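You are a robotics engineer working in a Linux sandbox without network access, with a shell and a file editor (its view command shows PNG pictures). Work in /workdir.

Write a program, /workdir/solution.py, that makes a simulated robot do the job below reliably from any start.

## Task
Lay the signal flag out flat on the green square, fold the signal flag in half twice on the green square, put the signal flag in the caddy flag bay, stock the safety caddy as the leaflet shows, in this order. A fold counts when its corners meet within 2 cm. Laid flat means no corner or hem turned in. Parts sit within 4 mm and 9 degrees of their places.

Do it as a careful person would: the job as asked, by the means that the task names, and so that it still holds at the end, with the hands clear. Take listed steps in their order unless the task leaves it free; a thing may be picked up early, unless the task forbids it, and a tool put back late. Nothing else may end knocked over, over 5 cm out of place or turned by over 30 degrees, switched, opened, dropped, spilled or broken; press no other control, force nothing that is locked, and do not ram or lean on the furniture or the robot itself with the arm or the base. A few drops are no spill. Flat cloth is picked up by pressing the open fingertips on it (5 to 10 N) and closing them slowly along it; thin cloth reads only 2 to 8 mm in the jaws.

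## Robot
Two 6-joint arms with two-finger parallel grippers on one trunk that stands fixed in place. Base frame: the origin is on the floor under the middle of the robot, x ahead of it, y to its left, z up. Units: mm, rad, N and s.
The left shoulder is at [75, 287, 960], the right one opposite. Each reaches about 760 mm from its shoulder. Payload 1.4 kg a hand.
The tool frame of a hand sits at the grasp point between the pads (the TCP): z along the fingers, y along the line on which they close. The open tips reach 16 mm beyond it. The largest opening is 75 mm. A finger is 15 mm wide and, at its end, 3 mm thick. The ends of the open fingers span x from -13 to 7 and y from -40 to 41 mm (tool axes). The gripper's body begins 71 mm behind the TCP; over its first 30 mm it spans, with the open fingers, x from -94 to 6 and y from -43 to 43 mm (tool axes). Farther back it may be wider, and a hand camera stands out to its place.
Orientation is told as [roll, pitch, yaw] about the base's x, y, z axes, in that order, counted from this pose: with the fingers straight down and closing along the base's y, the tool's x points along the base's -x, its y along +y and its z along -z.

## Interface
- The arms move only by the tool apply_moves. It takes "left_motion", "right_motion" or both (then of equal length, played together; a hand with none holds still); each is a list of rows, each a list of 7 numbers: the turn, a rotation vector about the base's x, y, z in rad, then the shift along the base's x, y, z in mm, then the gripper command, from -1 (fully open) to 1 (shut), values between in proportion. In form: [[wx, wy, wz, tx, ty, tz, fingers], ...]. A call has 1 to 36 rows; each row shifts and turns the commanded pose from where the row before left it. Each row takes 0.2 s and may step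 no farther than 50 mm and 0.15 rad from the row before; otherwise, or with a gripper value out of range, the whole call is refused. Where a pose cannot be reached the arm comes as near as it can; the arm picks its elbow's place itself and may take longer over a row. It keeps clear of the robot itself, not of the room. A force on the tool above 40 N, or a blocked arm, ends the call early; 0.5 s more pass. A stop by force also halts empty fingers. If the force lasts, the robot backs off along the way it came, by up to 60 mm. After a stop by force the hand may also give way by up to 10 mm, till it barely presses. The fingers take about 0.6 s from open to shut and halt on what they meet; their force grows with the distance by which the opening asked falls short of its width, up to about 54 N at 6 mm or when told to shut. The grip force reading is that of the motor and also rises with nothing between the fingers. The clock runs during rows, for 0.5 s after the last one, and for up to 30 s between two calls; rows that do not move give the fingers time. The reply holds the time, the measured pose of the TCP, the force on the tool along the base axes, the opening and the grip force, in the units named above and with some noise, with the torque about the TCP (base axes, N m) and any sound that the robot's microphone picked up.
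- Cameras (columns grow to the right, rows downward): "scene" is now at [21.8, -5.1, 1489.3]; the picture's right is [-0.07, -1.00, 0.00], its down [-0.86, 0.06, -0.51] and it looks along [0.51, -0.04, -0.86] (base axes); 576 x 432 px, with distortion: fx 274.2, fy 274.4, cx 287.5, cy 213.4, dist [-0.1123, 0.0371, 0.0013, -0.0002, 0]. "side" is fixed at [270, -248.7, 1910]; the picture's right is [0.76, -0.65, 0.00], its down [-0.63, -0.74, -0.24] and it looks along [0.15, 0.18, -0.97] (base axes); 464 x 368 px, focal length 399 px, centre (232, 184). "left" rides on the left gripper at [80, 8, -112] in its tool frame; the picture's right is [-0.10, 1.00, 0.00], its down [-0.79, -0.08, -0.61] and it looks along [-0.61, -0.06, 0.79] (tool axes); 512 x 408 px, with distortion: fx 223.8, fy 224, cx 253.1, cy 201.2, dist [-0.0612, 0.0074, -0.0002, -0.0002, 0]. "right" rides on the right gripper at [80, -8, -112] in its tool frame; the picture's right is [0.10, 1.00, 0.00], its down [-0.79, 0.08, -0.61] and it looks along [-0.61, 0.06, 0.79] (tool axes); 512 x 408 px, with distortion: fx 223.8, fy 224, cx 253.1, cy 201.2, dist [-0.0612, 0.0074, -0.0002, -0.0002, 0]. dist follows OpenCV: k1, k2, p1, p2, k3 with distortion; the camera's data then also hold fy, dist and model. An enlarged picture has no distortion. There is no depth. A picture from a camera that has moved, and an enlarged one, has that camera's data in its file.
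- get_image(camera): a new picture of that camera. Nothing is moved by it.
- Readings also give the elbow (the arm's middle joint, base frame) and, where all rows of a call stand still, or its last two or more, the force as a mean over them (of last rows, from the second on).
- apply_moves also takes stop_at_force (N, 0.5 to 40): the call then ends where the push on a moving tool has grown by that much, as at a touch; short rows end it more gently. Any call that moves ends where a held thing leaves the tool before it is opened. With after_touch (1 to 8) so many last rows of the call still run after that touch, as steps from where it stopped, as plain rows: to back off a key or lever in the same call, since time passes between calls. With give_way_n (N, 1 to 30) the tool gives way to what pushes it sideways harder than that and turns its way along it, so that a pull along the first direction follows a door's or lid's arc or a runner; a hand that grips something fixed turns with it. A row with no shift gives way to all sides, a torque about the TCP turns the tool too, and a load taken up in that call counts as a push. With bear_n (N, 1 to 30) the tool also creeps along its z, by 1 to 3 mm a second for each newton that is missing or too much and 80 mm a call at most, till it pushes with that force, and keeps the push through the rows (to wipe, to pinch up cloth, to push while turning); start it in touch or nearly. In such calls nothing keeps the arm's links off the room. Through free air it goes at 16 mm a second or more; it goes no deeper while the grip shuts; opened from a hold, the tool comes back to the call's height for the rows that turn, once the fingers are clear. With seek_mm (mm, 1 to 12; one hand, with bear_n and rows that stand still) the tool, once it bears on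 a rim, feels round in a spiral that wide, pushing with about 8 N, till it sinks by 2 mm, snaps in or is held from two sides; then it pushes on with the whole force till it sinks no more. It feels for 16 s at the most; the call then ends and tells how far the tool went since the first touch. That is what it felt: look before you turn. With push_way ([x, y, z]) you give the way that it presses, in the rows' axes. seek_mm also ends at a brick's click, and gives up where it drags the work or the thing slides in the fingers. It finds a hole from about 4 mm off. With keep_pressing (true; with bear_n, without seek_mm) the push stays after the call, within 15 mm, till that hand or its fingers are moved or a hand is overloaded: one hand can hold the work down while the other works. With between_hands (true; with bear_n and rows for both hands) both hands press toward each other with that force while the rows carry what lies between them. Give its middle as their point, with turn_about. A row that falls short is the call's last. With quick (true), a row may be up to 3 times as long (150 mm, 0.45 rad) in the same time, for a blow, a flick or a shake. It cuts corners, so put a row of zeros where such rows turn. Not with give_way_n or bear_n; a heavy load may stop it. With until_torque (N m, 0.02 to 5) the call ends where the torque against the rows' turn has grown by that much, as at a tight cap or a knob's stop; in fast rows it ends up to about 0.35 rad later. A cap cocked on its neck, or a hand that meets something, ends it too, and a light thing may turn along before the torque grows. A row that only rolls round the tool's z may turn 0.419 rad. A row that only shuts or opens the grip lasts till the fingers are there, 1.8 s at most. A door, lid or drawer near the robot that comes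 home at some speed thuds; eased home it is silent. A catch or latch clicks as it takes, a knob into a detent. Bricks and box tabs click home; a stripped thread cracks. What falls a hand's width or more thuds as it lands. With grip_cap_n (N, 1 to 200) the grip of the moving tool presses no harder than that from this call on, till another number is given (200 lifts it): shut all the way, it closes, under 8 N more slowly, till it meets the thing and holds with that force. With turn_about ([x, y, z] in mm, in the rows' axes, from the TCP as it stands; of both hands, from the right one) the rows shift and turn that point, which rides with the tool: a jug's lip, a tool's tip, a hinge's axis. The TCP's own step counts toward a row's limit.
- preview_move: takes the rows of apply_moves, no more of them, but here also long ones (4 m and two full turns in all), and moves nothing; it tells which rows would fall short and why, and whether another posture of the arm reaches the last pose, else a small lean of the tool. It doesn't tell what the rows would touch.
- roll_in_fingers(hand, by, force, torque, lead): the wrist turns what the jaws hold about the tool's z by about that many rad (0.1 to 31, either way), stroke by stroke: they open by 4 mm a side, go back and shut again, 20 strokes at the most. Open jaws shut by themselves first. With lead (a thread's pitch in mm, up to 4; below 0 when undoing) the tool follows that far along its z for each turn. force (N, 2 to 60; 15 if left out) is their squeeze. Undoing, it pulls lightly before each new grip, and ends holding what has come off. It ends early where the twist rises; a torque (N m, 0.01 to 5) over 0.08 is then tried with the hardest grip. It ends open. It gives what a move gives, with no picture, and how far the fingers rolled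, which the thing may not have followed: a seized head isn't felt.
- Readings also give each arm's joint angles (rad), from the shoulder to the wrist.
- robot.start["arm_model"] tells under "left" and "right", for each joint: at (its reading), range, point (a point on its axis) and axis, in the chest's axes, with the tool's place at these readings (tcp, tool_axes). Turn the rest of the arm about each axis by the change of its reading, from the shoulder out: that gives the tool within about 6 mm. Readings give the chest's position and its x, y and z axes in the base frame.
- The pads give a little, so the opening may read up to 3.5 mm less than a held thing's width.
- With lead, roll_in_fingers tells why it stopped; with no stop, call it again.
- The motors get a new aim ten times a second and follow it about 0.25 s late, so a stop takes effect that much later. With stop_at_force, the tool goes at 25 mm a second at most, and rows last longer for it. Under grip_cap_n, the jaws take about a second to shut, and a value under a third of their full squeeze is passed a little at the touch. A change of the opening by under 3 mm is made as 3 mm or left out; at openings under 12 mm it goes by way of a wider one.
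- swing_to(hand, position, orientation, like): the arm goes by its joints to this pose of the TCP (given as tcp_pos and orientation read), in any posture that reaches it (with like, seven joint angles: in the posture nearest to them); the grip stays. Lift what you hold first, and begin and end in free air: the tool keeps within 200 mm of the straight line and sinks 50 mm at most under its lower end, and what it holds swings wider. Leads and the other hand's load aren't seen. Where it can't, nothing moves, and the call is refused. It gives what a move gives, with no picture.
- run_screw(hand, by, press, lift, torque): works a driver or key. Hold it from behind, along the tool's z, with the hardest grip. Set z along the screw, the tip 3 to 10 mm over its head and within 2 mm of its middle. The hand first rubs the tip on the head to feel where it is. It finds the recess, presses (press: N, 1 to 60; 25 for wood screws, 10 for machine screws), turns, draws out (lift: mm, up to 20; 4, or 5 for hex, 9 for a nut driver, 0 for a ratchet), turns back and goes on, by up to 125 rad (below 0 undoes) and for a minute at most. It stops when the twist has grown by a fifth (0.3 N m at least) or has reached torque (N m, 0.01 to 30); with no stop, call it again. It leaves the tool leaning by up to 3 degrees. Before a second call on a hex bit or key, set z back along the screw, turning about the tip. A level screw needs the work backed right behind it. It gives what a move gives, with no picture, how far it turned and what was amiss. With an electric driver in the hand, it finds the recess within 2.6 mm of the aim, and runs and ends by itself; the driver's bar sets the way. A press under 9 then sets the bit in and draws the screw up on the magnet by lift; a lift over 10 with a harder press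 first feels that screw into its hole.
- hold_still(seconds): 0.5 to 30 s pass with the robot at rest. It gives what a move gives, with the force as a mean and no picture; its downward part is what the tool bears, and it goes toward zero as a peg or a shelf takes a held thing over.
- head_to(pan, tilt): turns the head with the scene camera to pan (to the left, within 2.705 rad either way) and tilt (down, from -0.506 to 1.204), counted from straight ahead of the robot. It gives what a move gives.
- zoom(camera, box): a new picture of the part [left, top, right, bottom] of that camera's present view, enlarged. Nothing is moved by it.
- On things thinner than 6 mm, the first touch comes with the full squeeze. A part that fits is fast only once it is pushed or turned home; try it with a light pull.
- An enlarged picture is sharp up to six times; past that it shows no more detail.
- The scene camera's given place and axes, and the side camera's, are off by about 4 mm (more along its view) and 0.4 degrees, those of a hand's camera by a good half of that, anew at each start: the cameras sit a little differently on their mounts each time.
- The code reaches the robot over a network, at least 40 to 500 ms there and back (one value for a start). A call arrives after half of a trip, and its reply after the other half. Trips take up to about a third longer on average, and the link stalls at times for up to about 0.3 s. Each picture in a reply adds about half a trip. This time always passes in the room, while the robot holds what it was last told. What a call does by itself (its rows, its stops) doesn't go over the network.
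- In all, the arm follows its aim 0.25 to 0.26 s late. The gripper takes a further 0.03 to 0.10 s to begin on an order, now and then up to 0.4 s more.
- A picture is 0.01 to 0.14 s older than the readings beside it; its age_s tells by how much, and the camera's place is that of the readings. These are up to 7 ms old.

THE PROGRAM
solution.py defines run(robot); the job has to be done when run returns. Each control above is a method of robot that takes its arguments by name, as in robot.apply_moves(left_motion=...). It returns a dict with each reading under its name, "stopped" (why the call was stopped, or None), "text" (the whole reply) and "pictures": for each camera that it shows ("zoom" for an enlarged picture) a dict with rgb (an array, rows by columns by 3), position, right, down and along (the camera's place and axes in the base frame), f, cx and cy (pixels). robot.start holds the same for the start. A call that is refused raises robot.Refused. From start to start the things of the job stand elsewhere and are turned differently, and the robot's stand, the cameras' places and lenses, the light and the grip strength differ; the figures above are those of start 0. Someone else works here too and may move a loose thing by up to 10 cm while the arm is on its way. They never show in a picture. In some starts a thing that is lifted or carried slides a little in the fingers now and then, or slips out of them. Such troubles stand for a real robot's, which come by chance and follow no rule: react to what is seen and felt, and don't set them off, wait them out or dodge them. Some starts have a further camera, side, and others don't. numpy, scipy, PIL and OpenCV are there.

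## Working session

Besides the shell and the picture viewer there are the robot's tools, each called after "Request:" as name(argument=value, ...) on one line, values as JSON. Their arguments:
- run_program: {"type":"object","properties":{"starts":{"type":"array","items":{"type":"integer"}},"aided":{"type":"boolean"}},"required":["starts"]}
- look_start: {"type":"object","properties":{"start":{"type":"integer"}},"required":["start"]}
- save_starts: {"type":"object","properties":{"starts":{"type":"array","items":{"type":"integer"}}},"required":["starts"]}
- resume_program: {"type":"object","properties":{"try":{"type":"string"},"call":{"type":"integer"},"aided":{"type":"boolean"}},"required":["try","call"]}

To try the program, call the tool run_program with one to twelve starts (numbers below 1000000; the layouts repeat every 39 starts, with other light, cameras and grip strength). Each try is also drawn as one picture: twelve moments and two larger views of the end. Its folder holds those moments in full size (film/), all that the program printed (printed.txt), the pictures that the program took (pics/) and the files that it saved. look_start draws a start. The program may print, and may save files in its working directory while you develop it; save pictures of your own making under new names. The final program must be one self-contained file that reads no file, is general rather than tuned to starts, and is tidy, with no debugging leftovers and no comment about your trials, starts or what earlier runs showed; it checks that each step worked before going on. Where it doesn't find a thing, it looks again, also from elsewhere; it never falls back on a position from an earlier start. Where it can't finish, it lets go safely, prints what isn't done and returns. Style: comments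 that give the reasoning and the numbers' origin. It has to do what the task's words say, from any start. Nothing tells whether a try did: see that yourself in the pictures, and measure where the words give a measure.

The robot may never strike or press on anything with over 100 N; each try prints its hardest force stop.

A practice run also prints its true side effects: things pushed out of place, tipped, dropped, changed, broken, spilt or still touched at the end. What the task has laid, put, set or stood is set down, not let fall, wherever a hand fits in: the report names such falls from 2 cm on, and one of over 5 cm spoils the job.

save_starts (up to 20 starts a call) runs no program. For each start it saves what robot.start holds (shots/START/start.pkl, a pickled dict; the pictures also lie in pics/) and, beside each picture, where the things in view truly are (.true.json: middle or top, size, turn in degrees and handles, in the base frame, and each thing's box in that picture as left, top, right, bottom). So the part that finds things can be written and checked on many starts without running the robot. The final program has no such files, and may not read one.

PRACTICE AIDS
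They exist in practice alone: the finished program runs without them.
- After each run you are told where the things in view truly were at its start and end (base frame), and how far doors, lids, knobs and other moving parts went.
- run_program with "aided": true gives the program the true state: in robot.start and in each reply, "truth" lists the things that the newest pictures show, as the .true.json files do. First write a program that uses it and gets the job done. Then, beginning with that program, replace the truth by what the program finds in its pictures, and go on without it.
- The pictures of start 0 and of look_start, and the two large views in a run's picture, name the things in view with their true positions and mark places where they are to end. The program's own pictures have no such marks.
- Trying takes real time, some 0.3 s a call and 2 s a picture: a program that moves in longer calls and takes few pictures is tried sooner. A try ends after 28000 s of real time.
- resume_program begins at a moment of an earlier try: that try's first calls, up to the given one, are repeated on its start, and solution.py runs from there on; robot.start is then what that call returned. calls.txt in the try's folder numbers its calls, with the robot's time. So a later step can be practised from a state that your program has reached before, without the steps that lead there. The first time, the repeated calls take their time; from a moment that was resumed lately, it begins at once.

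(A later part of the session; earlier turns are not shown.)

View /workdir/v/m.png

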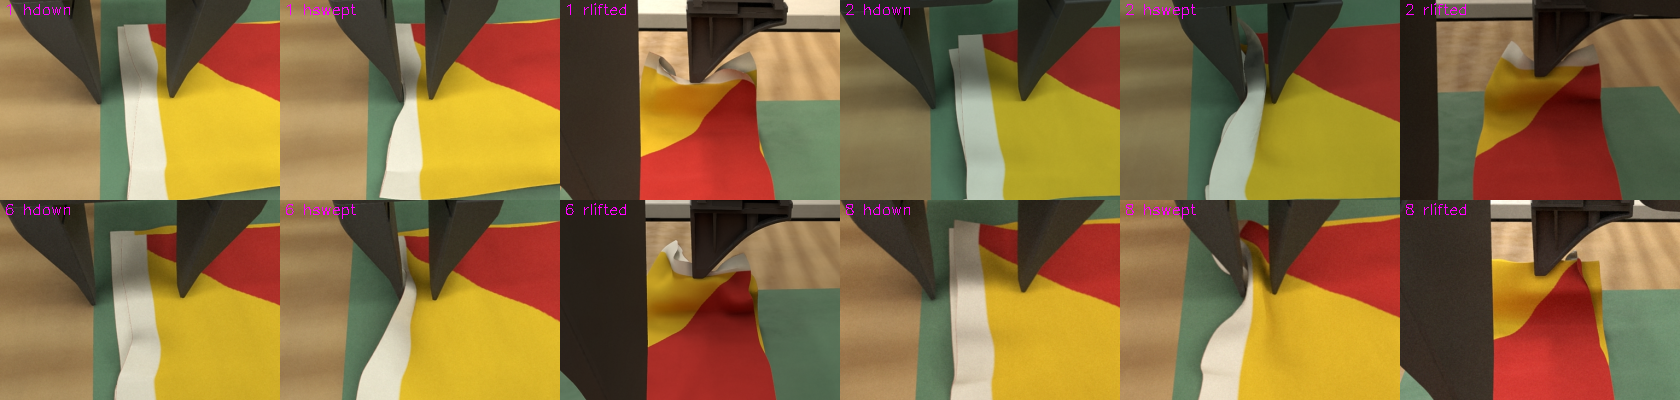

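```bash
cd /workdir; wc -l src/*.py dev/devhead.py; cat src/50_cloth.py
```

```text
    41 src/00_head.py
   291 src/10_geometry.py
   328 src/20_arm.py
   194 src/30_bench.py
   119 src/40_flag.py
   421 src/50_cloth.py
   165 src/60_parts.py
   582 src/70_stock.py
   160 dev/devhead.py
  2301 total
# ---------------------------------------------------------------------------
# Handling the flag
# ---------------------------------------------------------------------------
NEAREST_TIP = 260.0      # nearer than this, a spun hand's camera meets the robot's own deck
HOLDS_CLOTH = 0.7        # empty jaws read 0.0; two layers about 1.8
STILL = np.zeros(3)


def pressing(force):
    return {"bear_n": force, "push_way": [0, 0, -1]}


def lower(hands, opening, heights):
    """Bring fingertips over their spots, {arm: (xy, axes)}, and down by stages. Each stage
    steers out what the joints' friction left of the one before."""
    for arm, (xy, R) in hands.items():
        arm.travel(tcp_for(at_height(xy, 60), R), R, opening)
    follow({arm: [(tcp_for(at_height(xy, heights[0] + 10), R), R)] for arm, (xy, R) in hands.items()},
           step=25, rest=2)
    for height in heights:
        ease({arm: at_height(xy, height) - arm.tip for arm, (xy, _) in hands.items()}, 3)


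def press(hands, opening, force):
    lower(hands, opening, (10, -2))
    ease(dict.fromkeys(hands, STILL), 3, **pressing(force))
    LOG("down", *[x for a, (xy, R) in hands.items() for x in (a.tip - at_height(xy, 0), a.force)])


def unload(arms):
    """Rise off the bench. Pressing has moved the command, so it is taken up anew in free air."""
    ease(dict.fromkeys(arms, 22 * UP), 5)
    for arm in arms:
        arm.resume_from_reading()


def pinch(hands, opening, force):
    """Gather the cloth between pressing fingertips into a ridge, grip it and lift it a little.
    The ridge stands up in the last 19 mm; shutting these at once keeps it from slipping out."""
    for harder in (0, 2, 4):
        press(hands, opening, force + harder)
        ease(dict.fromkeys(hands, STILL), round((opening - 19) / 4), opening=19, rest=2,
             **pressing(force + harder))
        ease(dict.fromkeys(hands, STILL), 1, opening=0, rest=0)
        unload(hands)
        LOG("pinched", *[a.gap for a in hands])
        hands = {arm: spot for arm, spot in hands.items() if arm.gap < HOLDS_CLOTH}
        if not hands:
            return
    raise Failed("the flag could not be pinched up")


def carry(ways, step=8.0):
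    """Take held cloth along {arm: [(fingertip place, axes), ...]} and check that it came along."""
    follow({arm: [arm.leaned(tcp_for(tip, R), R, slack=0.08) for tip, R in way] for arm, way in ways.items()},
           step=step)
    LOG("carried", *[x for a in ways for x in (a.tip, a.gap)])
    return all(arm.gap >= HOLDS_CLOTH for arm in ways)


def upright_pose(arm, xy, R):
    """The TCP's pose with the fingertips on the bench, leaning no more than a firm arm needs."""
    return arm.leaned(tcp_for(at_height(xy, 0), R), R, slack=0.14)


def glide(ways, force):
    """Slide pressing fingertips along {arm: [(xy, axes), ...]}, a place a row."""
    plans = {}
    for arm, way in ways.items():
        z = (arm.aimed[0] + arm.aimed[1] @ TIP_IN_TOOL)[2]
        poses = [arm.calibration.reading(*arm.leaned(tcp_for(np.r_[xy, z], R), R, slack=0.14)) for xy, R in way]
        plans[arm] = poses, [arm.opening] * len(poses)
    why = play(plans, **pressing(force))
    LOG("glided", *[x for arm, way in ways.items() for x in (arm.tip - at_height(way[-1][0], 0), arm.force)])
    return why


class Tow:
    """The flag dragged from one pose to another, on an arc, by one pressing fingertip.

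    The bench's friction acts as at a radius r round the middle of the cloth's weight. On an arc of
    radius R it has no moment about a point r * r / R outside the middle, so the cloth does not
    twist under a fingertip there. A lead along the way keeps it trailing straight."""

    def __init__(self, flag, start, goal):
        self.flag, self.start, self.angle = flag, start, wrap(goal[2] - start[2])
        self.chord = placed(goal, flag.middle) - placed(start, flag.middle)
        way = heading(self.chord) - self.angle / 2 - start[2]
        offset = flag.radius ** 2 * 2 * math.sin(self.angle / 2) / max(length(self.chord), 1.0)
        # Cloth buckles when over about 100 mm of it are pushed ahead of the fingertip.
        lead = 50.0 if flag.shortfall > 45 else np.clip(min(np.array(FLAG) / 2 / (np.abs(toward(way)) + 1e-9)) - 105, 50, 70)
        self.contact = flag.middle + lead * toward(way) - offset * toward(way + math.pi / 2)
        self.run = 8 * length(self.tip(0.125) - self.tip(0))

    def pose(self, share):
        yaw, turns = self.start[2] + share * self.angle, self.angle / (2 * math.pi)
        run = share * length(self.chord) * np.sinc(share * turns) / np.sinc(turns)
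        middle = (placed(self.start, self.flag.middle)
                  + run * toward(heading(self.chord) + (share - 1) * self.angle / 2))
        return np.r_[middle - placed(np.array([0, 0, yaw]), self.flag.middle), yaw]

    def tip(self, share):
        return placed(self.pose(share), self.contact)


class Hold:
    """Pressing fingertips on points of the flag, {arm: own xy}, that slide it about."""

    FORCE = 4.0
    YAWS = {"left": -0.35, "right": 0.45}     # the hands' cameras then stand away from each other

    def __init__(self, pose, contacts, opening=0):
        self.pose, self.contacts = pose, {arm: np.array(own, float) for arm, own in contacts.items()}
        self.yaws = {arm: self.YAWS[arm.side] - pose[2] for arm in contacts}
        self.trim = 0.0
        press({arm: (xy, upright_pose(arm, xy, R)[1]) for arm, (xy, R) in self.hands(pose).items()}, opening, self.FORCE)
        self.offset = self.excess()

    def line(self):
        """Unit vectors, in the flag's axes, that point away from the other fingertip."""
        middle = np.mean(list(self.contacts.values()), axis=0)
        return {arm: unit(own - middle) for arm, own in self.contacts.items()}

    def excess(self):
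        """How much farther apart the fingertips are than their points of the flag."""
        return sum((local(self.pose, arm.tip) - self.contacts[arm]) @ out for arm, out in self.line().items())

    def hands(self, pose):
        return {arm: (placed(pose, self.contacts[arm] + out * self.trim / 2), tool_axes(pose[2] + self.yaws[arm]))
                for arm, out in self.line().items()}

    def reaches(self, pose):
        """Whether the hands get there without leaning by over 42 degrees."""
        poses = {arm: upright_pose(arm, *spot) for arm, spot in self.hands(pose).items()}
        return all(-R[2, 2] > math.cos(math.radians(42)) and arm.slack(p, R) >= 0.14 for arm, (p, R) in poses.items())

    def slide(self, goal, wider=0.0):
        """Take the flag to a pose while the fingertips draw apart by some mm. The joints' friction
        would let their distance stray by up to 10 mm, so it is steered every 12 rows."""
        start, before, after = self.pose, self.hands(self.pose), self.hands(goal)
        goal = np.r_[goal[:2], start[2] + wrap(goal[2] - start[2])]
        count = max(math.ceil(max(length(after[arm][0] - before[arm][0]) for arm in before) / 3.5),
                    math.ceil(abs(wider) / 2.5), 3)
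        for part in np.array_split(np.arange(1, count + 1), math.ceil(count / 12)):
            correction, rows = -0.8 * (self.excess() - self.offset), []
            for k in part:
                for arm, out in self.line().items():
                    self.contacts[arm] += out * wider / 2 / count
                self.trim += correction / len(part)
                self.pose = start + (goal - start) * k / count
                rows.append(self.hands(self.pose))
            glide({arm: [row[arm] for row in rows] for arm in self.contacts}, self.FORCE)
            LOG("spacing", self.excess() - self.offset, self.trim)

    def wait(self, rows):
        ease(dict.fromkeys(self.contacts, STILL), rows, **pressing(self.FORCE))

    def release(self):
        unload(list(self.contacts))


class FlagWork:
    """Flattens, folds and stows the flag. The left hand works alone unless said otherwise."""

    def __init__(self, bench):
        self.bench, self.left, self.right = bench, bench.left, bench.right

    def on_square(self, x, y, yaw=0.0):
        return np.r_[placed(self.bench.square, (x, y)), self.bench.square[2] + yaw]

    def views(self):
        """Wide pictures of the flag's side of the bench, each from another turn of the head."""
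        self.bench.park(self.left)
        self.bench.park(self.right)
        for pan, tilt in ((0.25, 1.0), (-0.1, 1.0), (0.6, 0.9)):
            self.bench.face(pan, tilt)
            yield self.bench.overview()

    def look(self):
        for wide in self.views():
            rough = spot_flag(wide, self.on_square(-260, -340)[:2], self.on_square(480, 620)[:2])
            if rough is not None:
                view = self.bench.close_up(at_height(placed(rough, box_corners(FLAG, 30)), 0))
                flag = Spread(view, rough)
                DEV_spread(self.bench, view, flag)
                if flag.seen:
                    return flag
        raise Failed("the flag was not found")

    def look_folded(self):
        corners = placed(self.bench.square, box_corners(SQUARE, 8))
        for _ in self.views():
            view = self.bench.close_up(at_height(corners, 0))
            folded = Folded(view, corners.min(0), corners.max(0))
            DEV_folded(self.bench, view, folded)
            if folded.seen:
                return folded
        raise Failed("the folded flag was not found")

    # ----- towing -----------------------------------------------------------
    def trespass(self, tow):
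        """By how many mm in all a tow breaks its bounds: the fingertip on the cloth, clear of the
        flap's roll and in easy reach; the cloth on the bench, clear of caddy and leaflet."""
        flag, (x, y) = tow.flag, tow.contact
        excess = [abs(x) - 125, y - HOIST + 30, HOIST - y - flag.reach(np.clip(x, -130, 130)) + 45]
        hull = box_corners(FLAG)
        hull[2:, 1] = HOIST - flag.reach(-130), HOIST - flag.reach(130)
        for share in (0.25, 0.5, 0.75):
            x, y = local(self.bench.square, placed(tow.pose(share), hull)).T
            excess += [BENCH_FRONT - 70 - x.min(), x.max() - 340, -222 - y.min(), y.max() - BENCH_LEFT]
        for share in (0, 0.5, 1):
            tip = tow.tip(share)
            excess += [NEAREST_TIP - tip[0], length(tip - ARM_BASE["left"][:2]) - 570]
        return np.maximum(excess, 0).sum()

    def next_tow(self, flag, goals):
        """The shortest tow to one of the goals, or else the first of two by way of another pose."""
        def cost(*tows):
            return sum(100 + tow.run + 20 * self.trespass(tow) for tow in tows)

        direct = min((Tow(flag, flag.pose, goal) for goal in goals), key=cost)
        if self.trespass(direct) == 0:
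            return direct
        goal, ticks = direct.pose(1), np.r_[-180:181:45.0, -20, 20]
        stops = [np.r_[(flag.pose[:2] + goal[:2]) / 2 + (x, y), flag.pose[2] + share * direct.angle]
                 for x in ticks for y in ticks for share in (0, 0.5, 1)]
        plans = [(direct,)] + [(Tow(flag, flag.pose, stop), Tow(flag, stop, goal)) for stop in stops]
        return min(plans, key=lambda tows: cost(*tows))[0]

    def tow(self, tow):
        arm = self.left
        shares = np.linspace(0, 1, math.ceil(max(tow.run / 3.5, abs(tow.angle) / 0.05)) + 1)
        tips = [tow.tip(share) for share in shares]
        yaw = np.mean([arm.azimuth(tip) for tip in tips]) - tow.angle / 2
        axes = [tool_axes(yaw + share * tow.angle) for share in shares]
        LOG("tow", tow.contact, tips[0], tips[-1], tow.pose(1) * [1, 1, 57.3], self.trespass(tow))
        press({arm: (tips[0], upright_pose(arm, tips[0], axes[0])[1])}, 0, 3)
        glide({arm: list(zip(tips, axes))[1:]}, 3)
        unload([arm])

    def bring(self, flag, goals, within_mm, within_degrees):
        """Tow the flag until it lies at one of the goals."""
        for _ in range(6):
            if any(length(goal[:2] - flag.pose[:2]) < within_mm
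                   and abs(wrap(goal[2] - flag.pose[2])) < math.radians(within_degrees) for goal in goals):
                return flag
            self.tow(self.next_tow(flag, goals))
            flag = self.look()
        raise Failed("the flag could not be drawn into place")

    # ----- laying it flat ---------------------------------------------------
    def drop_flap(self, flag, push_to):
        """Push the flag over the bench's front edge until the flap falls open, and draw it back."""
        corner, yaw = flag.flap_corner, math.radians(-104)

        def at_edge(inside):
            """The pose with the flap's corner so far inside the edge."""
            return self.on_square(BENCH_FRONT + inside - placed(np.array([0, 0, yaw]), corner)[0], -33, yaw)

        flag = self.bring(flag, [at_edge(148)], 25, 8)
        DEV_mark(self, "edge")
        hold = Hold(flag.pose, {self.left: (0, corner[1] - 38)})
        hold.slide(at_edge(110))
        hold.release()
        flag = self.look()
        y = min(corner[1] + 75, HOIST - 30)
        hold = Hold(flag.pose, {self.left: (-120, y), self.right: (120, y)})
        hold.slide(at_edge(66), wider=-8)
        hold.slide(at_edge(push_to))
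        hold.wait(6)
        DEV_truth(self.bench, "hung")
        side = local(self.bench.square, hold.pose)[1]
        hold.slide(self.on_square(-170, side, -math.pi / 2))
        goals = [self.on_square(x, side, -math.pi / 2) for x in range(0, -170, -10)]
        hold.slide(next(filter(hold.reaches, goals), goals[-1]))
        DEV_truth(self.bench, "back")
        hold.release()

    def nudge(self, start, end):
        """Slide a pressing fingertip from one spot to another."""
        arm = self.left
        R = tool_axes(arm.azimuth(start)) if V.get('narrow') is None else arm.level_axes([start, end], heading(end - start) + V['narrow'] * math.pi / 2)
        press({arm: (start, upright_pose(arm, start, R)[1])}, 0, 3)
        glide({arm: [(xy, R) for xy in np.linspace(start, end, math.ceil(length(end - start) / 2.5) + 1)[1:]]}, 3)
        unload([arm])

    def lay_flat(self):
        flag = self.look()
        for push_to in (38, 15, 0):
            if flag.shortfall > 45:
                self.drop_flap(flag, push_to)
                flag = self.look()
                DEV_mark(self, "dropped")
        if flag.shortfall > 45:
            raise Failed("the flag would not lie flat")
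        # Within the square, it goes toward where both hands reach it best.
        return self.bring(flag, [self.on_square(np.clip(430 - self.bench.square[0], -8, 10), 8)], 11, 3)

    # ----- folding ----------------------------------------------------------
    def fold_lengthwise(self, flag):
        """Both hands pinch the long middle line at its ends and lift it, so that the halves hang
        side by side. Drawn toward the robot as they sink, these lie down one on the other.
        Tells whether both grips held."""
        yaw, fly = flag.pose[2], HOIST - flag.reach(0) + 18
        spots = {self.left: placed(flag.pose, (np.mean(flag.sides(HOIST - BAND - 12)) + 1, HOIST - 18)),
                 self.right: placed(flag.pose, (np.mean(flag.sides(fly)) + V['fly'], fly))}
        hands = {arm: (xy, arm.level_axes([xy], yaw)) for arm, xy in spots.items()}
        LOG("spots", *spots.values())
        pinch(hands, 44, 7)
        DEV_truth(self.bench, "pinched")
        # The crease ends as near as the deck and the square allow. The hems touch down on the
        # shallow part of the way, which turns them outward and not under.
        end = max(325, self.bench.square[0] - 160) - min(xy[0] for xy in spots.values())
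        far = end + 235
        # Forward, height, and how far the fingers lean (share of 32 degrees) to lay the crease over.
        way = np.array([(0, 80, 0), (0.4 * far, 145, 0.3), (far, 152, 0.7), (far - 20, 135, 0.8),
                        (end + 90, 88, 1), (end + 40, 50, 1), (end, 10, 1)])
        axis = np.r_[toward(yaw - math.pi / 2), 0] * math.radians(32)
        ways = {arm: [(at_height(xy + forward * toward(yaw), height), turn(lean * axis) @ R)
                      for forward, height, lean in way] for arm, (xy, R) in hands.items()}
        held = carry({arm: way[:3] for arm, way in ways.items()})
        DEV_truth(self.bench, "up")
        if held:
            held = carry({arm: way[3:] for arm, way in ways.items()})
            DEV_truth(self.bench, "laid")
        if not held:
            carry({arm: [(at_height(arm.tip, 12), arm.aimed[1])] for arm in hands})
            DEV_truth(self.bench, "lowered")
        ease(dict.fromkeys(hands, 5 * UP), 4, opening=22 if held else 50)
        ease(dict.fromkeys(hands, np.r_[-20 * held * toward(yaw), 60]), 6)
        return held

    def spread_out(self):
        """Draw the long edges apart again after the flag has sunk together along its middle."""
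        for side in (-1, 1):
            heap = self.look_folded()
            ends = dict(zip((self.right, self.left), heap.span(1, 0, width=100) + (45, -45)))
            spans = {arm: heap.span(0, y) for arm, y in ends.items()}
            hold = {arm: (spans[arm][max(side, 0)] - side * 22, y) for arm, y in ends.items()}
            run = FLAG[0] + 20 - min(np.ptp(span) for span in spans.values())
            if side < 0:
                run = min(run, min(placed(heap.pose, own)[0] for own in hold.values()) - NEAREST_TIP)
            LOG("spread_out", side, spans.values(), run)
            if run > 30:
                hold = Hold(heap.pose, hold)
                goals = [np.r_[placed(heap.pose, (side * far, 0)), heap.pose[2]] for far in np.arange(run, 0, -10)]
                hold.slide(next(filter(hold.reaches, goals), goals[-1]))
                hold.release()

    def take_end(self, arm, edge, inward, bite, *also):
        """Grip all layers at an edge: one finger pins them while the other sweeps the edge up
        against it. Gives the pinned spot and the hand's axes."""
        opening, pin = bite + 14, edge + inward * bite
        spot = pin - inward * (opening / 2 + 1.5)
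        R = arm.level_axes([spot, pin, *also], heading(inward))
        # The sweeping finger stands on the bench, lower by the cloth's thickness.
        R = turn(np.cross(np.r_[inward, 0], UP) * V['dip'] / opening) @ R
        lower({arm: (spot, R)}, opening, (25, 12, 0))
        ease({arm: STILL}, 3, **pressing(8))
        DEV_look(self.bench, arm, "down")
        ease({arm: np.r_[inward * (opening - 19) / 2, 0]}, 10, opening=19, rest=2, **pressing(8))
        DEV_look(self.bench, arm, "swept")
        ease({arm: np.r_[inward * 7, 0]}, 1, opening=0, rest=0)
        unload([arm])
        LOG("took", arm.gap, arm.tip - at_height(pin, 0))
        return pin, R

    def fold_over(self, strip):
        """The hoist end is carried over onto the fly end, on a low arc that lets the fold roll."""
        arm, right = self.left, toward(strip.pose[2] - math.pi / 2)
        for V['bite2'], V['dip'] in V['grips']:
            bite = V['bite2']
            hoist = strip.span(1, 0, width=100)[1]
            near, far = strip.span(0, hoist - 35, width=40)
            x = far - V['inset']
            fly, hoist = strip.span(1, x, width=40)
            inset = x - DEV_corner(self.bench, strip, 0, 3)[0]
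            pin, R = self.take_end(arm, placed(strip.pose, (x, hoist)), right, bite, placed(strip.pose, (x, fly + bite)))
            carry({arm: [(at_height(pin + 25 * right, 40), R), (at_height(pin + 60 * right, 62), R)]})
            DEV_truth(self.bench, "lifted")
            DEV_look(self.bench, arm, "lifted")
            if DEV_both(): break
            carry({arm: [(at_height(pin + 25 * right, 40), R), (at_height(pin - 10 * right, 10), R)]})
            ease({arm: STILL}, 4, opening=40)
            ease({arm: 70 * UP}, 7)
            strip = self.look_folded()
        goal = placed(strip.pose, DEV_corner(self.bench, strip, 1, 2) + (inset, bite))
        LOG("goal", goal, "inset", inset)
        carry({arm: [(at_height(goal - 110 * right, 70), R)]})
        DEV_truth(self.bench, "over")
        DEV_look(self.bench, arm, "over")
        goal = placed(strip.pose, DEV_corner(self.bench, strip, 1, 2) + (inset, bite))
        held = carry({arm: [(at_height(goal - back * right, height), R) for back, height in V['landing']]}, step=6)
        arm.settle(tcp_for(at_height(goal, V['landing'][-1][1]), R), R)
        DEV_truth(self.bench, "landed")
        DEV_look(self.bench, arm, "landed")
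        ease({arm: 6 * UP}, 5, opening=26)
        DEV_look(self.bench, arm, "opened")
        ease({arm: 70 * UP}, 9)
        return held

    def stow(self, packet):
        """The right hand takes all four layers at their loose end, which keeps the corners
        together. The packet then trails over the wall into the bay."""
        arm, left = self.right, toward(packet.pose[2] + math.pi / 2)
        end = packet.span(1, 0, width=100)[0]
        x = packet.span(0, end + 35, width=40)[1] - V['inset3']
        V['dip'] = V['dip3']
        pin, R = self.take_end(arm, placed(packet.pose, (x, packet.span(1, x, width=40)[0])), left, V['bite'])
        DEV_truth(self.bench, "nose")
        # Along the bay's middle line, from its left wall: y and height.
        way = [(150, 58), (112, 62), (40, 55), (-30, 40), (V['bite'] - 106, 20)]
        caddy, upright = self.bench.caddy, tool_axes(self.bench.caddy[2])
        x += BAY_MIDDLE[0] - packet.span(0, 0, width=100).mean()
        held = carry({arm: [(at_height(pin - 5 * left, 50), R)]
                      + [(at_height(placed(caddy, (x, y)), height), upright) for y, height in way]})
        DEV_truth(self.bench, "inbay")
        ease({arm: STILL}, 4, opening=22)
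        ease({arm: 70 * UP}, 7)
        return held
```

```bash
cd /workdir; cat src/00_head.py src/20_arm.py
```

```text
"""Flatten and fold the signal flag, stow it, and stock the safety caddy."""
import copy
import math

import cv2
import numpy as np
from scipy import ndimage
from scipy.optimize import least_squares
from scipy.spatial.transform import Rotation

# ---------------------------------------------------------------------------
# The things of the job. Lengths are in mm and were measured in enlarged
# pictures. Where the things stand is always found anew.
# ---------------------------------------------------------------------------
TABLE = 740.0                    # height of the bench top
SQUARE = (360.0, 440.0)          # green square: depth, width
BENCH_FRONT, BENCH_LEFT = -190.0, 570.0   # the bench's edges, from the middle of the square
FLAG = (305.0, 381.0)            # along the hoist, and from hoist to fly
BAND = 22.0                      # width of the white band at the hoist
# The caddy's own x points from the flag bay to the foam, its y to the left.
CADDY = (320.0, 234.0)
RIM, FOAM, FLOOR = 40.0, 34.0, 4.0   # heights over the bench
BAY_MIDDLE, BAY = (-63.0, 0.0), (184.0, 224.0)
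FOAM_MIDDLE, FOAM_SIZE = (95.0, 0.0), (122.0, 224.0)
HOLES = {                        # x, y, radius; who goes where is the leaflet's "from above"
    "signal horn": (122.2, 80.0, 24.5),
    "flashlight": (122.2, 18.0, 18.5),
    "spare plug tube": (122.2, -36.1, 14.5),
    "shear pin tube": (122.2, -86.1, 12.5),
    "large bung": (63.2, 83.0, 21.5),
    "medium bung": (63.2, 24.0, 16.5),
    "small bung": (63.2, -26.1, 11.5),
    "patch tub": (63.2, -82.1, 20.0),
}
UP = np.array([0.0, 0.0, 1.0])


class Failed(Exception):
    """A step did not work and cannot be mended."""


# ---------------------------------------------------------------------------
# The arms
# ---------------------------------------------------------------------------
# Links and joint ranges as robot.start["arm_model"] gives them. The angles used here are
# azimuth, shoulder, elbow, wrist pitch, wrist roll and spin, all 0 with the upper arm
# upright, the forearm level and the fingers straight down.
ARM_BASE = {"left": np.array([60.0, 300.0, 960.0]), "right": np.array([60.0, -300.0, 960.0])}
LINKS = np.array([[20.0, 0, 0], [0, 0, 264.0], [245.0, 0, 60.0], [0, 0, -74.0], [-44.0, 0, -166.3]])
JOINT_LOW = np.array([-2.5, -1.536, -1.33, -3.107, -1.536, -2.059])   # -1.33: elbow straight
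JOINT_HIGH = np.array([2.5, 2.059, 1.483, -0.035, 1.536, 2.059])
FINGERS_DOWN = np.diag([-1.0, 1.0, -1.0])
FULL_GAP = 75.0
TIP_IN_TOOL = np.array([-3.0, 0.0, 16.0])     # midway between the fingertips


def tool_axes(yaw, tilt=0.0, spin=0.0):
    """Fingers down, leaned forward by tilt along the heading yaw, and spun about their axis."""
    return turn([0, 0, yaw]) @ turn([0, -tilt, 0]) @ turn([0, 0, spin]) @ FINGERS_DOWN


def tcp_for(tip, R):
    """The TCP's place that puts the fingertips at a point."""
    return tip - R @ TIP_IN_TOOL


def chain(side, q):
    """Places of shoulder, elbow, the two wrist joints and the TCP, and the tool's axes."""
    turns = [[0, 0, q[0]], [0, q[1], 0], [0, q[2], 0], [0, q[3], 0]]
    p, R, points = ARM_BASE[side], np.eye(3), []
    for step, link in zip([*map(turn, turns), turn([q[4], 0, 0]) @ turn([0, 0, q[5]])], LINKS):
        R = R @ step
        p = p + R @ link
        points.append(p)
    return np.array(points), R @ FINGERS_DOWN


def joint_angles(side, p, R):
    """Elbow-up angles for a TCP pose; the elbow is left straight where it is out of reach."""
    wrist = p - R @ FINGERS_DOWN @ LINKS[4] - ARM_BASE[side]
    azimuth = heading(wrist)
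    m = turn([0, 0, -azimuth]) @ R @ FINGERS_DOWN
    pitch, roll = math.atan2(m[0, 2], m[2, 2]), -math.asin(np.clip(m[1, 2], -1, 1))
    spin = math.atan2(m[1, 0], m[1, 1])
    out = math.hypot(*wrist[:2]) - LINKS[0, 0] - LINKS[3, 2] * math.sin(pitch)
    rise = wrist[2] - LINKS[3, 2] * math.cos(pitch)
    upper, fore, span = LINKS[1, 2], length(LINKS[2]), math.hypot(out, rise)
    at_shoulder = math.acos(np.clip((upper ** 2 + span ** 2 - fore ** 2) / (2 * upper * span), -1, 1))
    at_elbow = math.acos(np.clip((upper ** 2 + fore ** 2 - span ** 2) / (2 * upper * fore), -1, 1))
    shoulder = math.atan2(out, rise) - at_shoulder
    elbow = math.pi / 2 + math.atan2(LINKS[2, 2], LINKS[2, 0]) - at_elbow
    return np.array([azimuth, shoulder, elbow, pitch - shoulder - elbow, roll, spin])


class Calibration:
    """How the true pose of a hand differs from its reading, learnt from its camera.

    The 21 numbers: zero errors of the six joints, sag of the three that bear weight, and a
    turn and shift each at the tool and at the arm's base."""

    SPREAD = np.r_[[0.015] * 3, [0.06] * 3, [0.002, 0.003, 0.012],
                   [0.015] * 3, [5.0] * 3, [0.006] * 3, [18.0] * 3]
    # Play in the joints: how well a pose repeats (rad, mm).
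    PLAY = np.r_[[0.003] * 3, [0.8] * 3]

    def __init__(self, side):
        self.side, self.x, self.sightings = side, np.zeros(21), []
        self.covariance = np.eye(21)        # in units of SPREAD

    def posture(self, p, R):
        """What the model needs of a reading: joint angles, levers of the weight, pose."""
        q = joint_angles(self.side, p, R)
        points, axes = chain(self.side, q)
        out = (points - points[0])[:, :2] @ toward(q[0]) / 100
        hand = 0.7 * out[3] + 0.3 * out[4]      # about where the hand's weight acts
        levers = np.array([1.1 * out[1] + 0.6 * out[2] + 1.5 * hand,
                           0.6 * (out[2] - out[1]) + 1.5 * (hand - out[1]), 1.5 * (hand - out[2])])
        return q, levers, p - points[4], turn(turn_of(R @ axes.T))

    def predict(self, x, posture):
        q, levers, rest_p, rest_R = posture
        points, R = chain(self.side, q + x[:6] + np.r_[0, x[6:9] * levers, 0, 0])
        p, R = points[4] + rest_p + R @ x[12:15], rest_R @ R @ turn(x[9:12])
        base, lean = ARM_BASE[self.side], turn(x[15:18])
        return base + lean @ (p - base) + x[18:], lean @ R

    def true(self, p, R):
        return self.predict(self.x, self.posture(p, R))

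    def reading(self, p, R, rounds=4):
        """The reading at which the hand truly has this pose."""
        read_p, read_R = p, turn(turn_of(R))
        for _ in range(rounds):
            got_p, got_R = self.true(read_p, read_R)
            read_p, read_R = read_p + p - got_p, turn(turn_of(R @ got_R.T)) @ read_R
        return read_p, read_R

    def learn(self, read, true, information):
        """Add a sighting: the reading, the true pose, and how firmly the picture fixed that
        pose (information matrix of a turn about the TCP and a shift)."""
        softened = information - information @ np.linalg.solve(
            information + np.diag(self.PLAY ** -2), information)
        values, vectors = np.linalg.eigh(softened)
        weights = (vectors * np.sqrt(np.maximum(values, 0))).T
        self.sightings = self.sightings[-59:] + [(self.posture(*read), true, weights)]

        def misses(scaled):
            rows = [scaled]
            for posture, (true_p, true_R), weights in self.sightings:
                p, R = self.predict(scaled * self.SPREAD, posture)
                rows.append(weights @ np.r_[cv2.Rodrigues(R @ true_R.T)[0].ravel(), p - true_p])
            return np.concatenate(rows)

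        best = least_squares(misses, self.x / self.SPREAD, loss="soft_l1", f_scale=2.5, max_nfev=6)
        self.x, self.covariance = self.SPREAD * best.x, np.linalg.inv(best.jac.T @ best.jac)

    def doubt(self, p, R):
        """Covariance of the true pose at a reading, as a turn about the TCP and a shift."""
        posture = self.posture(p, R)
        (p, R), *moved = (self.predict(self.x + step, posture)
                          for step in np.vstack([np.zeros(21), np.diag(self.SPREAD)]) * 0.01)
        slopes = 100 * np.array([np.r_[turn_of(axes @ R.T), spot - p] for spot, axes in moved])
        return slopes.T @ self.covariance @ slopes + np.diag(self.PLAY ** 2)


class Arm:
    """One arm. Poses passed in and out are true poses; readings stay inside."""

    def __init__(self, robot, side):
        self.robot, self.side = robot, side
        self.calibration = Calibration(side)
        self.note(robot.start)
        self.aim = self.read            # the commanded pose, which rows go on from
        self.opening = self.gap
        self.lens = View(robot.start["pictures"][side])
        self.mount = self.read[1].T @ (self.lens.p - self.read[0]), self.read[1].T @ self.lens.R

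    def note(self, reply):
        def value(name):
            return np.array(reply[f"{self.side}_{name}"], float)

        axes = Rotation.from_euler("xyz", value("orientation")).as_matrix() @ FINGERS_DOWN
        self.read = value("tcp_pos"), axes
        self.gap, self.force = float(value("finger_gap")), value("wrist_force")
        self.torque = value("ft_torque")
        if f"{self.side}_mean force" in reply:
            self.force = value("mean force")

    @property
    def pose(self):
        return self.calibration.true(*self.read)

    @property
    def aimed(self):
        return self.calibration.true(*self.aim)

    def azimuth(self, p):
        return heading(p[:2] - ARM_BASE[self.side][:2])

    def slack(self, p, R):
        """How far (rad) the joints stay from their limits at a pose; not over 0 if out of reach."""
        q = joint_angles(self.side, *self.calibration.reading(p, R, rounds=1))
        room = np.minimum(q - JOINT_LOW, JOINT_HIGH - q)
        # A straightening elbow loses reach and stiffness long before its limit.
        return float(min(room.min(), 0.3 * (q[2] - JOINT_LOW[2])))

    def leaned(self, p, R, pivot=TIP_IN_TOOL, slack=0.1):
        """The pose itself if it is well in reach. Else the tool leans forward about a point
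        of its own, just far enough: that brings the wrist nearer and unbends it."""
        azimuth = self.azimuth(p)
        axis = np.array([math.sin(azimuth), -math.cos(azimuth), 0])
        best = (-np.inf, p, R)
        for angle in np.radians(np.arange(0, 80, 1.5)):
            axes = turn(axis * angle) @ R
            spot = p + (R - axes) @ pivot
            room = self.slack(spot, axes)
            if room > best[0]:
                best = (room, spot, axes)
            if room > slack:
                break
        return best[1:]

    def level_axes(self, spots, closing):
        """The most upright, least spun axes that reach all these spots on the bench with both
        fingertips level, closing along a heading."""
        yaws = sorted((closing - math.pi / 2, closing + math.pi / 2),
                      key=lambda yaw: abs(wrap(yaw - self.azimuth(spots[0]))))
        choices = [tool_axes(yaw, tilt) for tilt in np.radians(np.arange(0, 46, 3)) for yaw in yaws]
        return max(choices, key=lambda R: min(0.13, *(
            self.slack(tcp_for(at_height(xy, 5), R), R) for xy in spots)))

    def row(self, pose, opening):
        """The row that takes the commanded pose to this reading."""
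        (p, R), fingers = pose, np.clip(1 - 2 * opening / FULL_GAP, -1, 1)
        row = [*turn_of(R @ self.aim[1].T), *(p - self.aim[0]), fingers]
        self.aim, self.opening = pose, opening
        return [float(value) for value in row]

    def play(self, poses, openings=None, **options):
        return play({self: (poses, openings or [self.opening] * len(poses))}, **options)

    def follow(self, way, opening=None, **options):
        return follow({self: way}, openings=None if opening is None else {self: opening}, **options)

    def sweep(self, start, goal, parts=6):
        """Poses from start to goal on an arc round the arm's base. The wrist joints go
        straight from one angle to the other, so none runs into its limit on the way."""
        ends = []
        for p, R in (start, goal):
            q = joint_angles(self.side, p, R)
            offset = p - ARM_BASE[self.side]
            ends.append(np.r_[heading(offset), length(offset[:2]), p[2], q[0], q[1:4].sum(), q[4:]])
        way = []
        for share in np.arange(1, parts + 1) / parts:
            bearing, out, z, azimuth, pitch, roll, spin = ends[0] + share * (ends[1] - ends[0])
            R = turn([0, 0, azimuth]) @ turn([0, pitch, 0]) @ turn([roll, 0, 0]) @ turn([0, 0, spin])
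            way.append((np.r_[ARM_BASE[self.side][:2] + out * toward(bearing), z], R @ FINGERS_DOWN))
        return way

    def go(self, p, R, **options):
        return self.follow([(np.asarray(p, float), R)], **options)

    def travel(self, p, R, opening=None, clear=90.0):
        """Rise until the fingertips are so far over the bench, swing across, and go to a pose."""
        start, axes = self.aimed
        z = TABLE + clear + TIP_IN_TOOL[2]
        start, above = (np.r_[spot[:2], max(spot[2], z)] for spot in (start, p))
        parts = math.ceil(length(above - start) / 90 + 0.01)
        return self.follow([(start, axes), *self.sweep((start, axes), (above, R), parts), (p, R)],
                           step=48, opening=opening)

    def shift(self, by, step=10.0, rest=0, **options):
        return ease({self: by}, max(1, math.ceil(length(by) / step)), rest=rest, **options)

    def fingers(self, opening, rows=4, rest=2, **options):
        openings = list(np.linspace(self.opening, opening, rows + 1)[1:]) + [opening] * rest
        return self.play([self.aim] * len(openings), openings, **options)

    def rest(self, seconds=0.5):
        self.note(self.robot.hold_still(seconds=seconds))

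    @property
    def tip(self):
        p, R = self.pose
        return p + R @ TIP_IN_TOOL

    def resume_from_reading(self):
        """In free air, after a call that moved the command by itself."""
        self.aim = self.read[0], self.aim[1]

    def settle(self, p, R, tolerance=1.5, tries=3):
        """Friction leaves the hand up to 4 mm from its command: steer that out."""
        goal_p, goal_R = self.calibration.reading(np.asarray(p, float), R)
        for _ in range(tries):
            off, twist = goal_p - self.read[0], turn_of(goal_R @ self.read[1].T)
            if length(off) < tolerance and length(twist) < 0.02:
                break
            off, twist = off * min(1, 15 / (length(off) + 1e-9)), np.clip(twist, -0.05, 0.05)
            self.play([(self.aim[0] + 0.8 * off, turn(0.6 * twist) @ self.aim[1])] * 3)

    def camera_pose(self, p, R):
        return p + R @ self.mount[0], R @ self.mount[1]

    def hand_pose(self, view):
        R = view.R @ self.mount[1].T
        return view.p - R @ self.mount[0], R


def between(a, b, share):
    """The pose at a share of the straight way from pose a to pose b."""
    return a[0] + (b[0] - a[0]) * share, turn(turn_of(b[1] @ a[1].T) * share) @ a[1]


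def divide(a, b, step):
    """Rows that take some arms from poses a to poses b, at most step mm a row. A row may
    turn 0.15 rad; slow moves turn more slowly too."""
    count = max(max(length(b[arm][0] - a[arm][0]) / step,
                    length(turn_of(b[arm][1] @ a[arm][1].T)) / min(0.14, step / 120)) for arm in a)
    count = max(1, math.ceil(count))
    return [{arm: between(a[arm], b[arm], k / count) for arm in a} for k in range(1, count + 1)]


def play(plans, longest=49.0, **options):
    """Run arms together through their readings and openings, {arm: (poses, openings)}.
    Gives why they stopped early, or None."""
    rows, last = [], {arm: arm.aim for arm in plans}
    for k in range(len(next(iter(plans.values()))[0])):
        goal = {arm: poses[k] for arm, (poses, _) in plans.items()}
        rows += [{arm: (row[arm], plans[arm][1][k]) for arm in plans} for row in divide(last, goal, longest)]
        last = goal
    for first in range(0, len(rows), 36):
        part = rows[first:first + 36]
        motions = {f"{arm.side}_motion": [arm.row(*row[arm]) for row in part] for arm in plans}
        reply = next(iter(plans)).robot.apply_moves(**motions, **options)
        why = reply["stopped"] or ("out of reach" if "out of reach" in reply["text"] else None)
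        for arm in plans:
            arm.note(reply)
            if why:
                # The command now lies about as far along the rows as the tool got.
                _, R = min((row[arm][0] for row in part), key=lambda pose: length(pose[0] - arm.read[0]))
                arm.aim = arm.read[0], R if length(turn_of(R @ arm.read[1].T)) < 0.04 else arm.read[1]
        if why:
            LOG("STOPPED", why)
            return why
    return None


def ease(shifts, rows, opening=None, rest=1, **options):
    """Shift the commands of some arms evenly over some rows, and their openings with them."""
    shares = np.r_[np.arange(1, rows + 1) / rows, np.ones(rest)]
    return play({arm: ([(arm.aim[0] + k * np.asarray(by, float), arm.aim[1]) for k in shares],
                       [arm.opening + (0 if opening is None else k * (opening - arm.opening)) for k in shares])
                 for arm, by in shifts.items()}, **options)


def follow(ways, step=40.0, openings=None, rest=0, **options):
    """Take arms together through equally many true poses, at most step mm a row, leaning a
    tool where it would be out of reach; then stand still for some rows."""
    at, rows = {arm: arm.aimed for arm in ways}, []
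    for poses in zip(*ways.values()):
        goal = dict(zip(ways, poses))
        rows += [{arm: arm.calibration.reading(*arm.leaned(*row[arm], slack=0.07)) for arm in ways}
                 for row in divide(at, goal, step)]
        at = goal
    rows += rows[-1:] * rest
    return play({arm: ([row[arm] for row in rows], [(openings or {}).get(arm, arm.opening)] * len(rows))
                 for arm in ways}, longest=min(49.0, 1.5 * step), **options)
```

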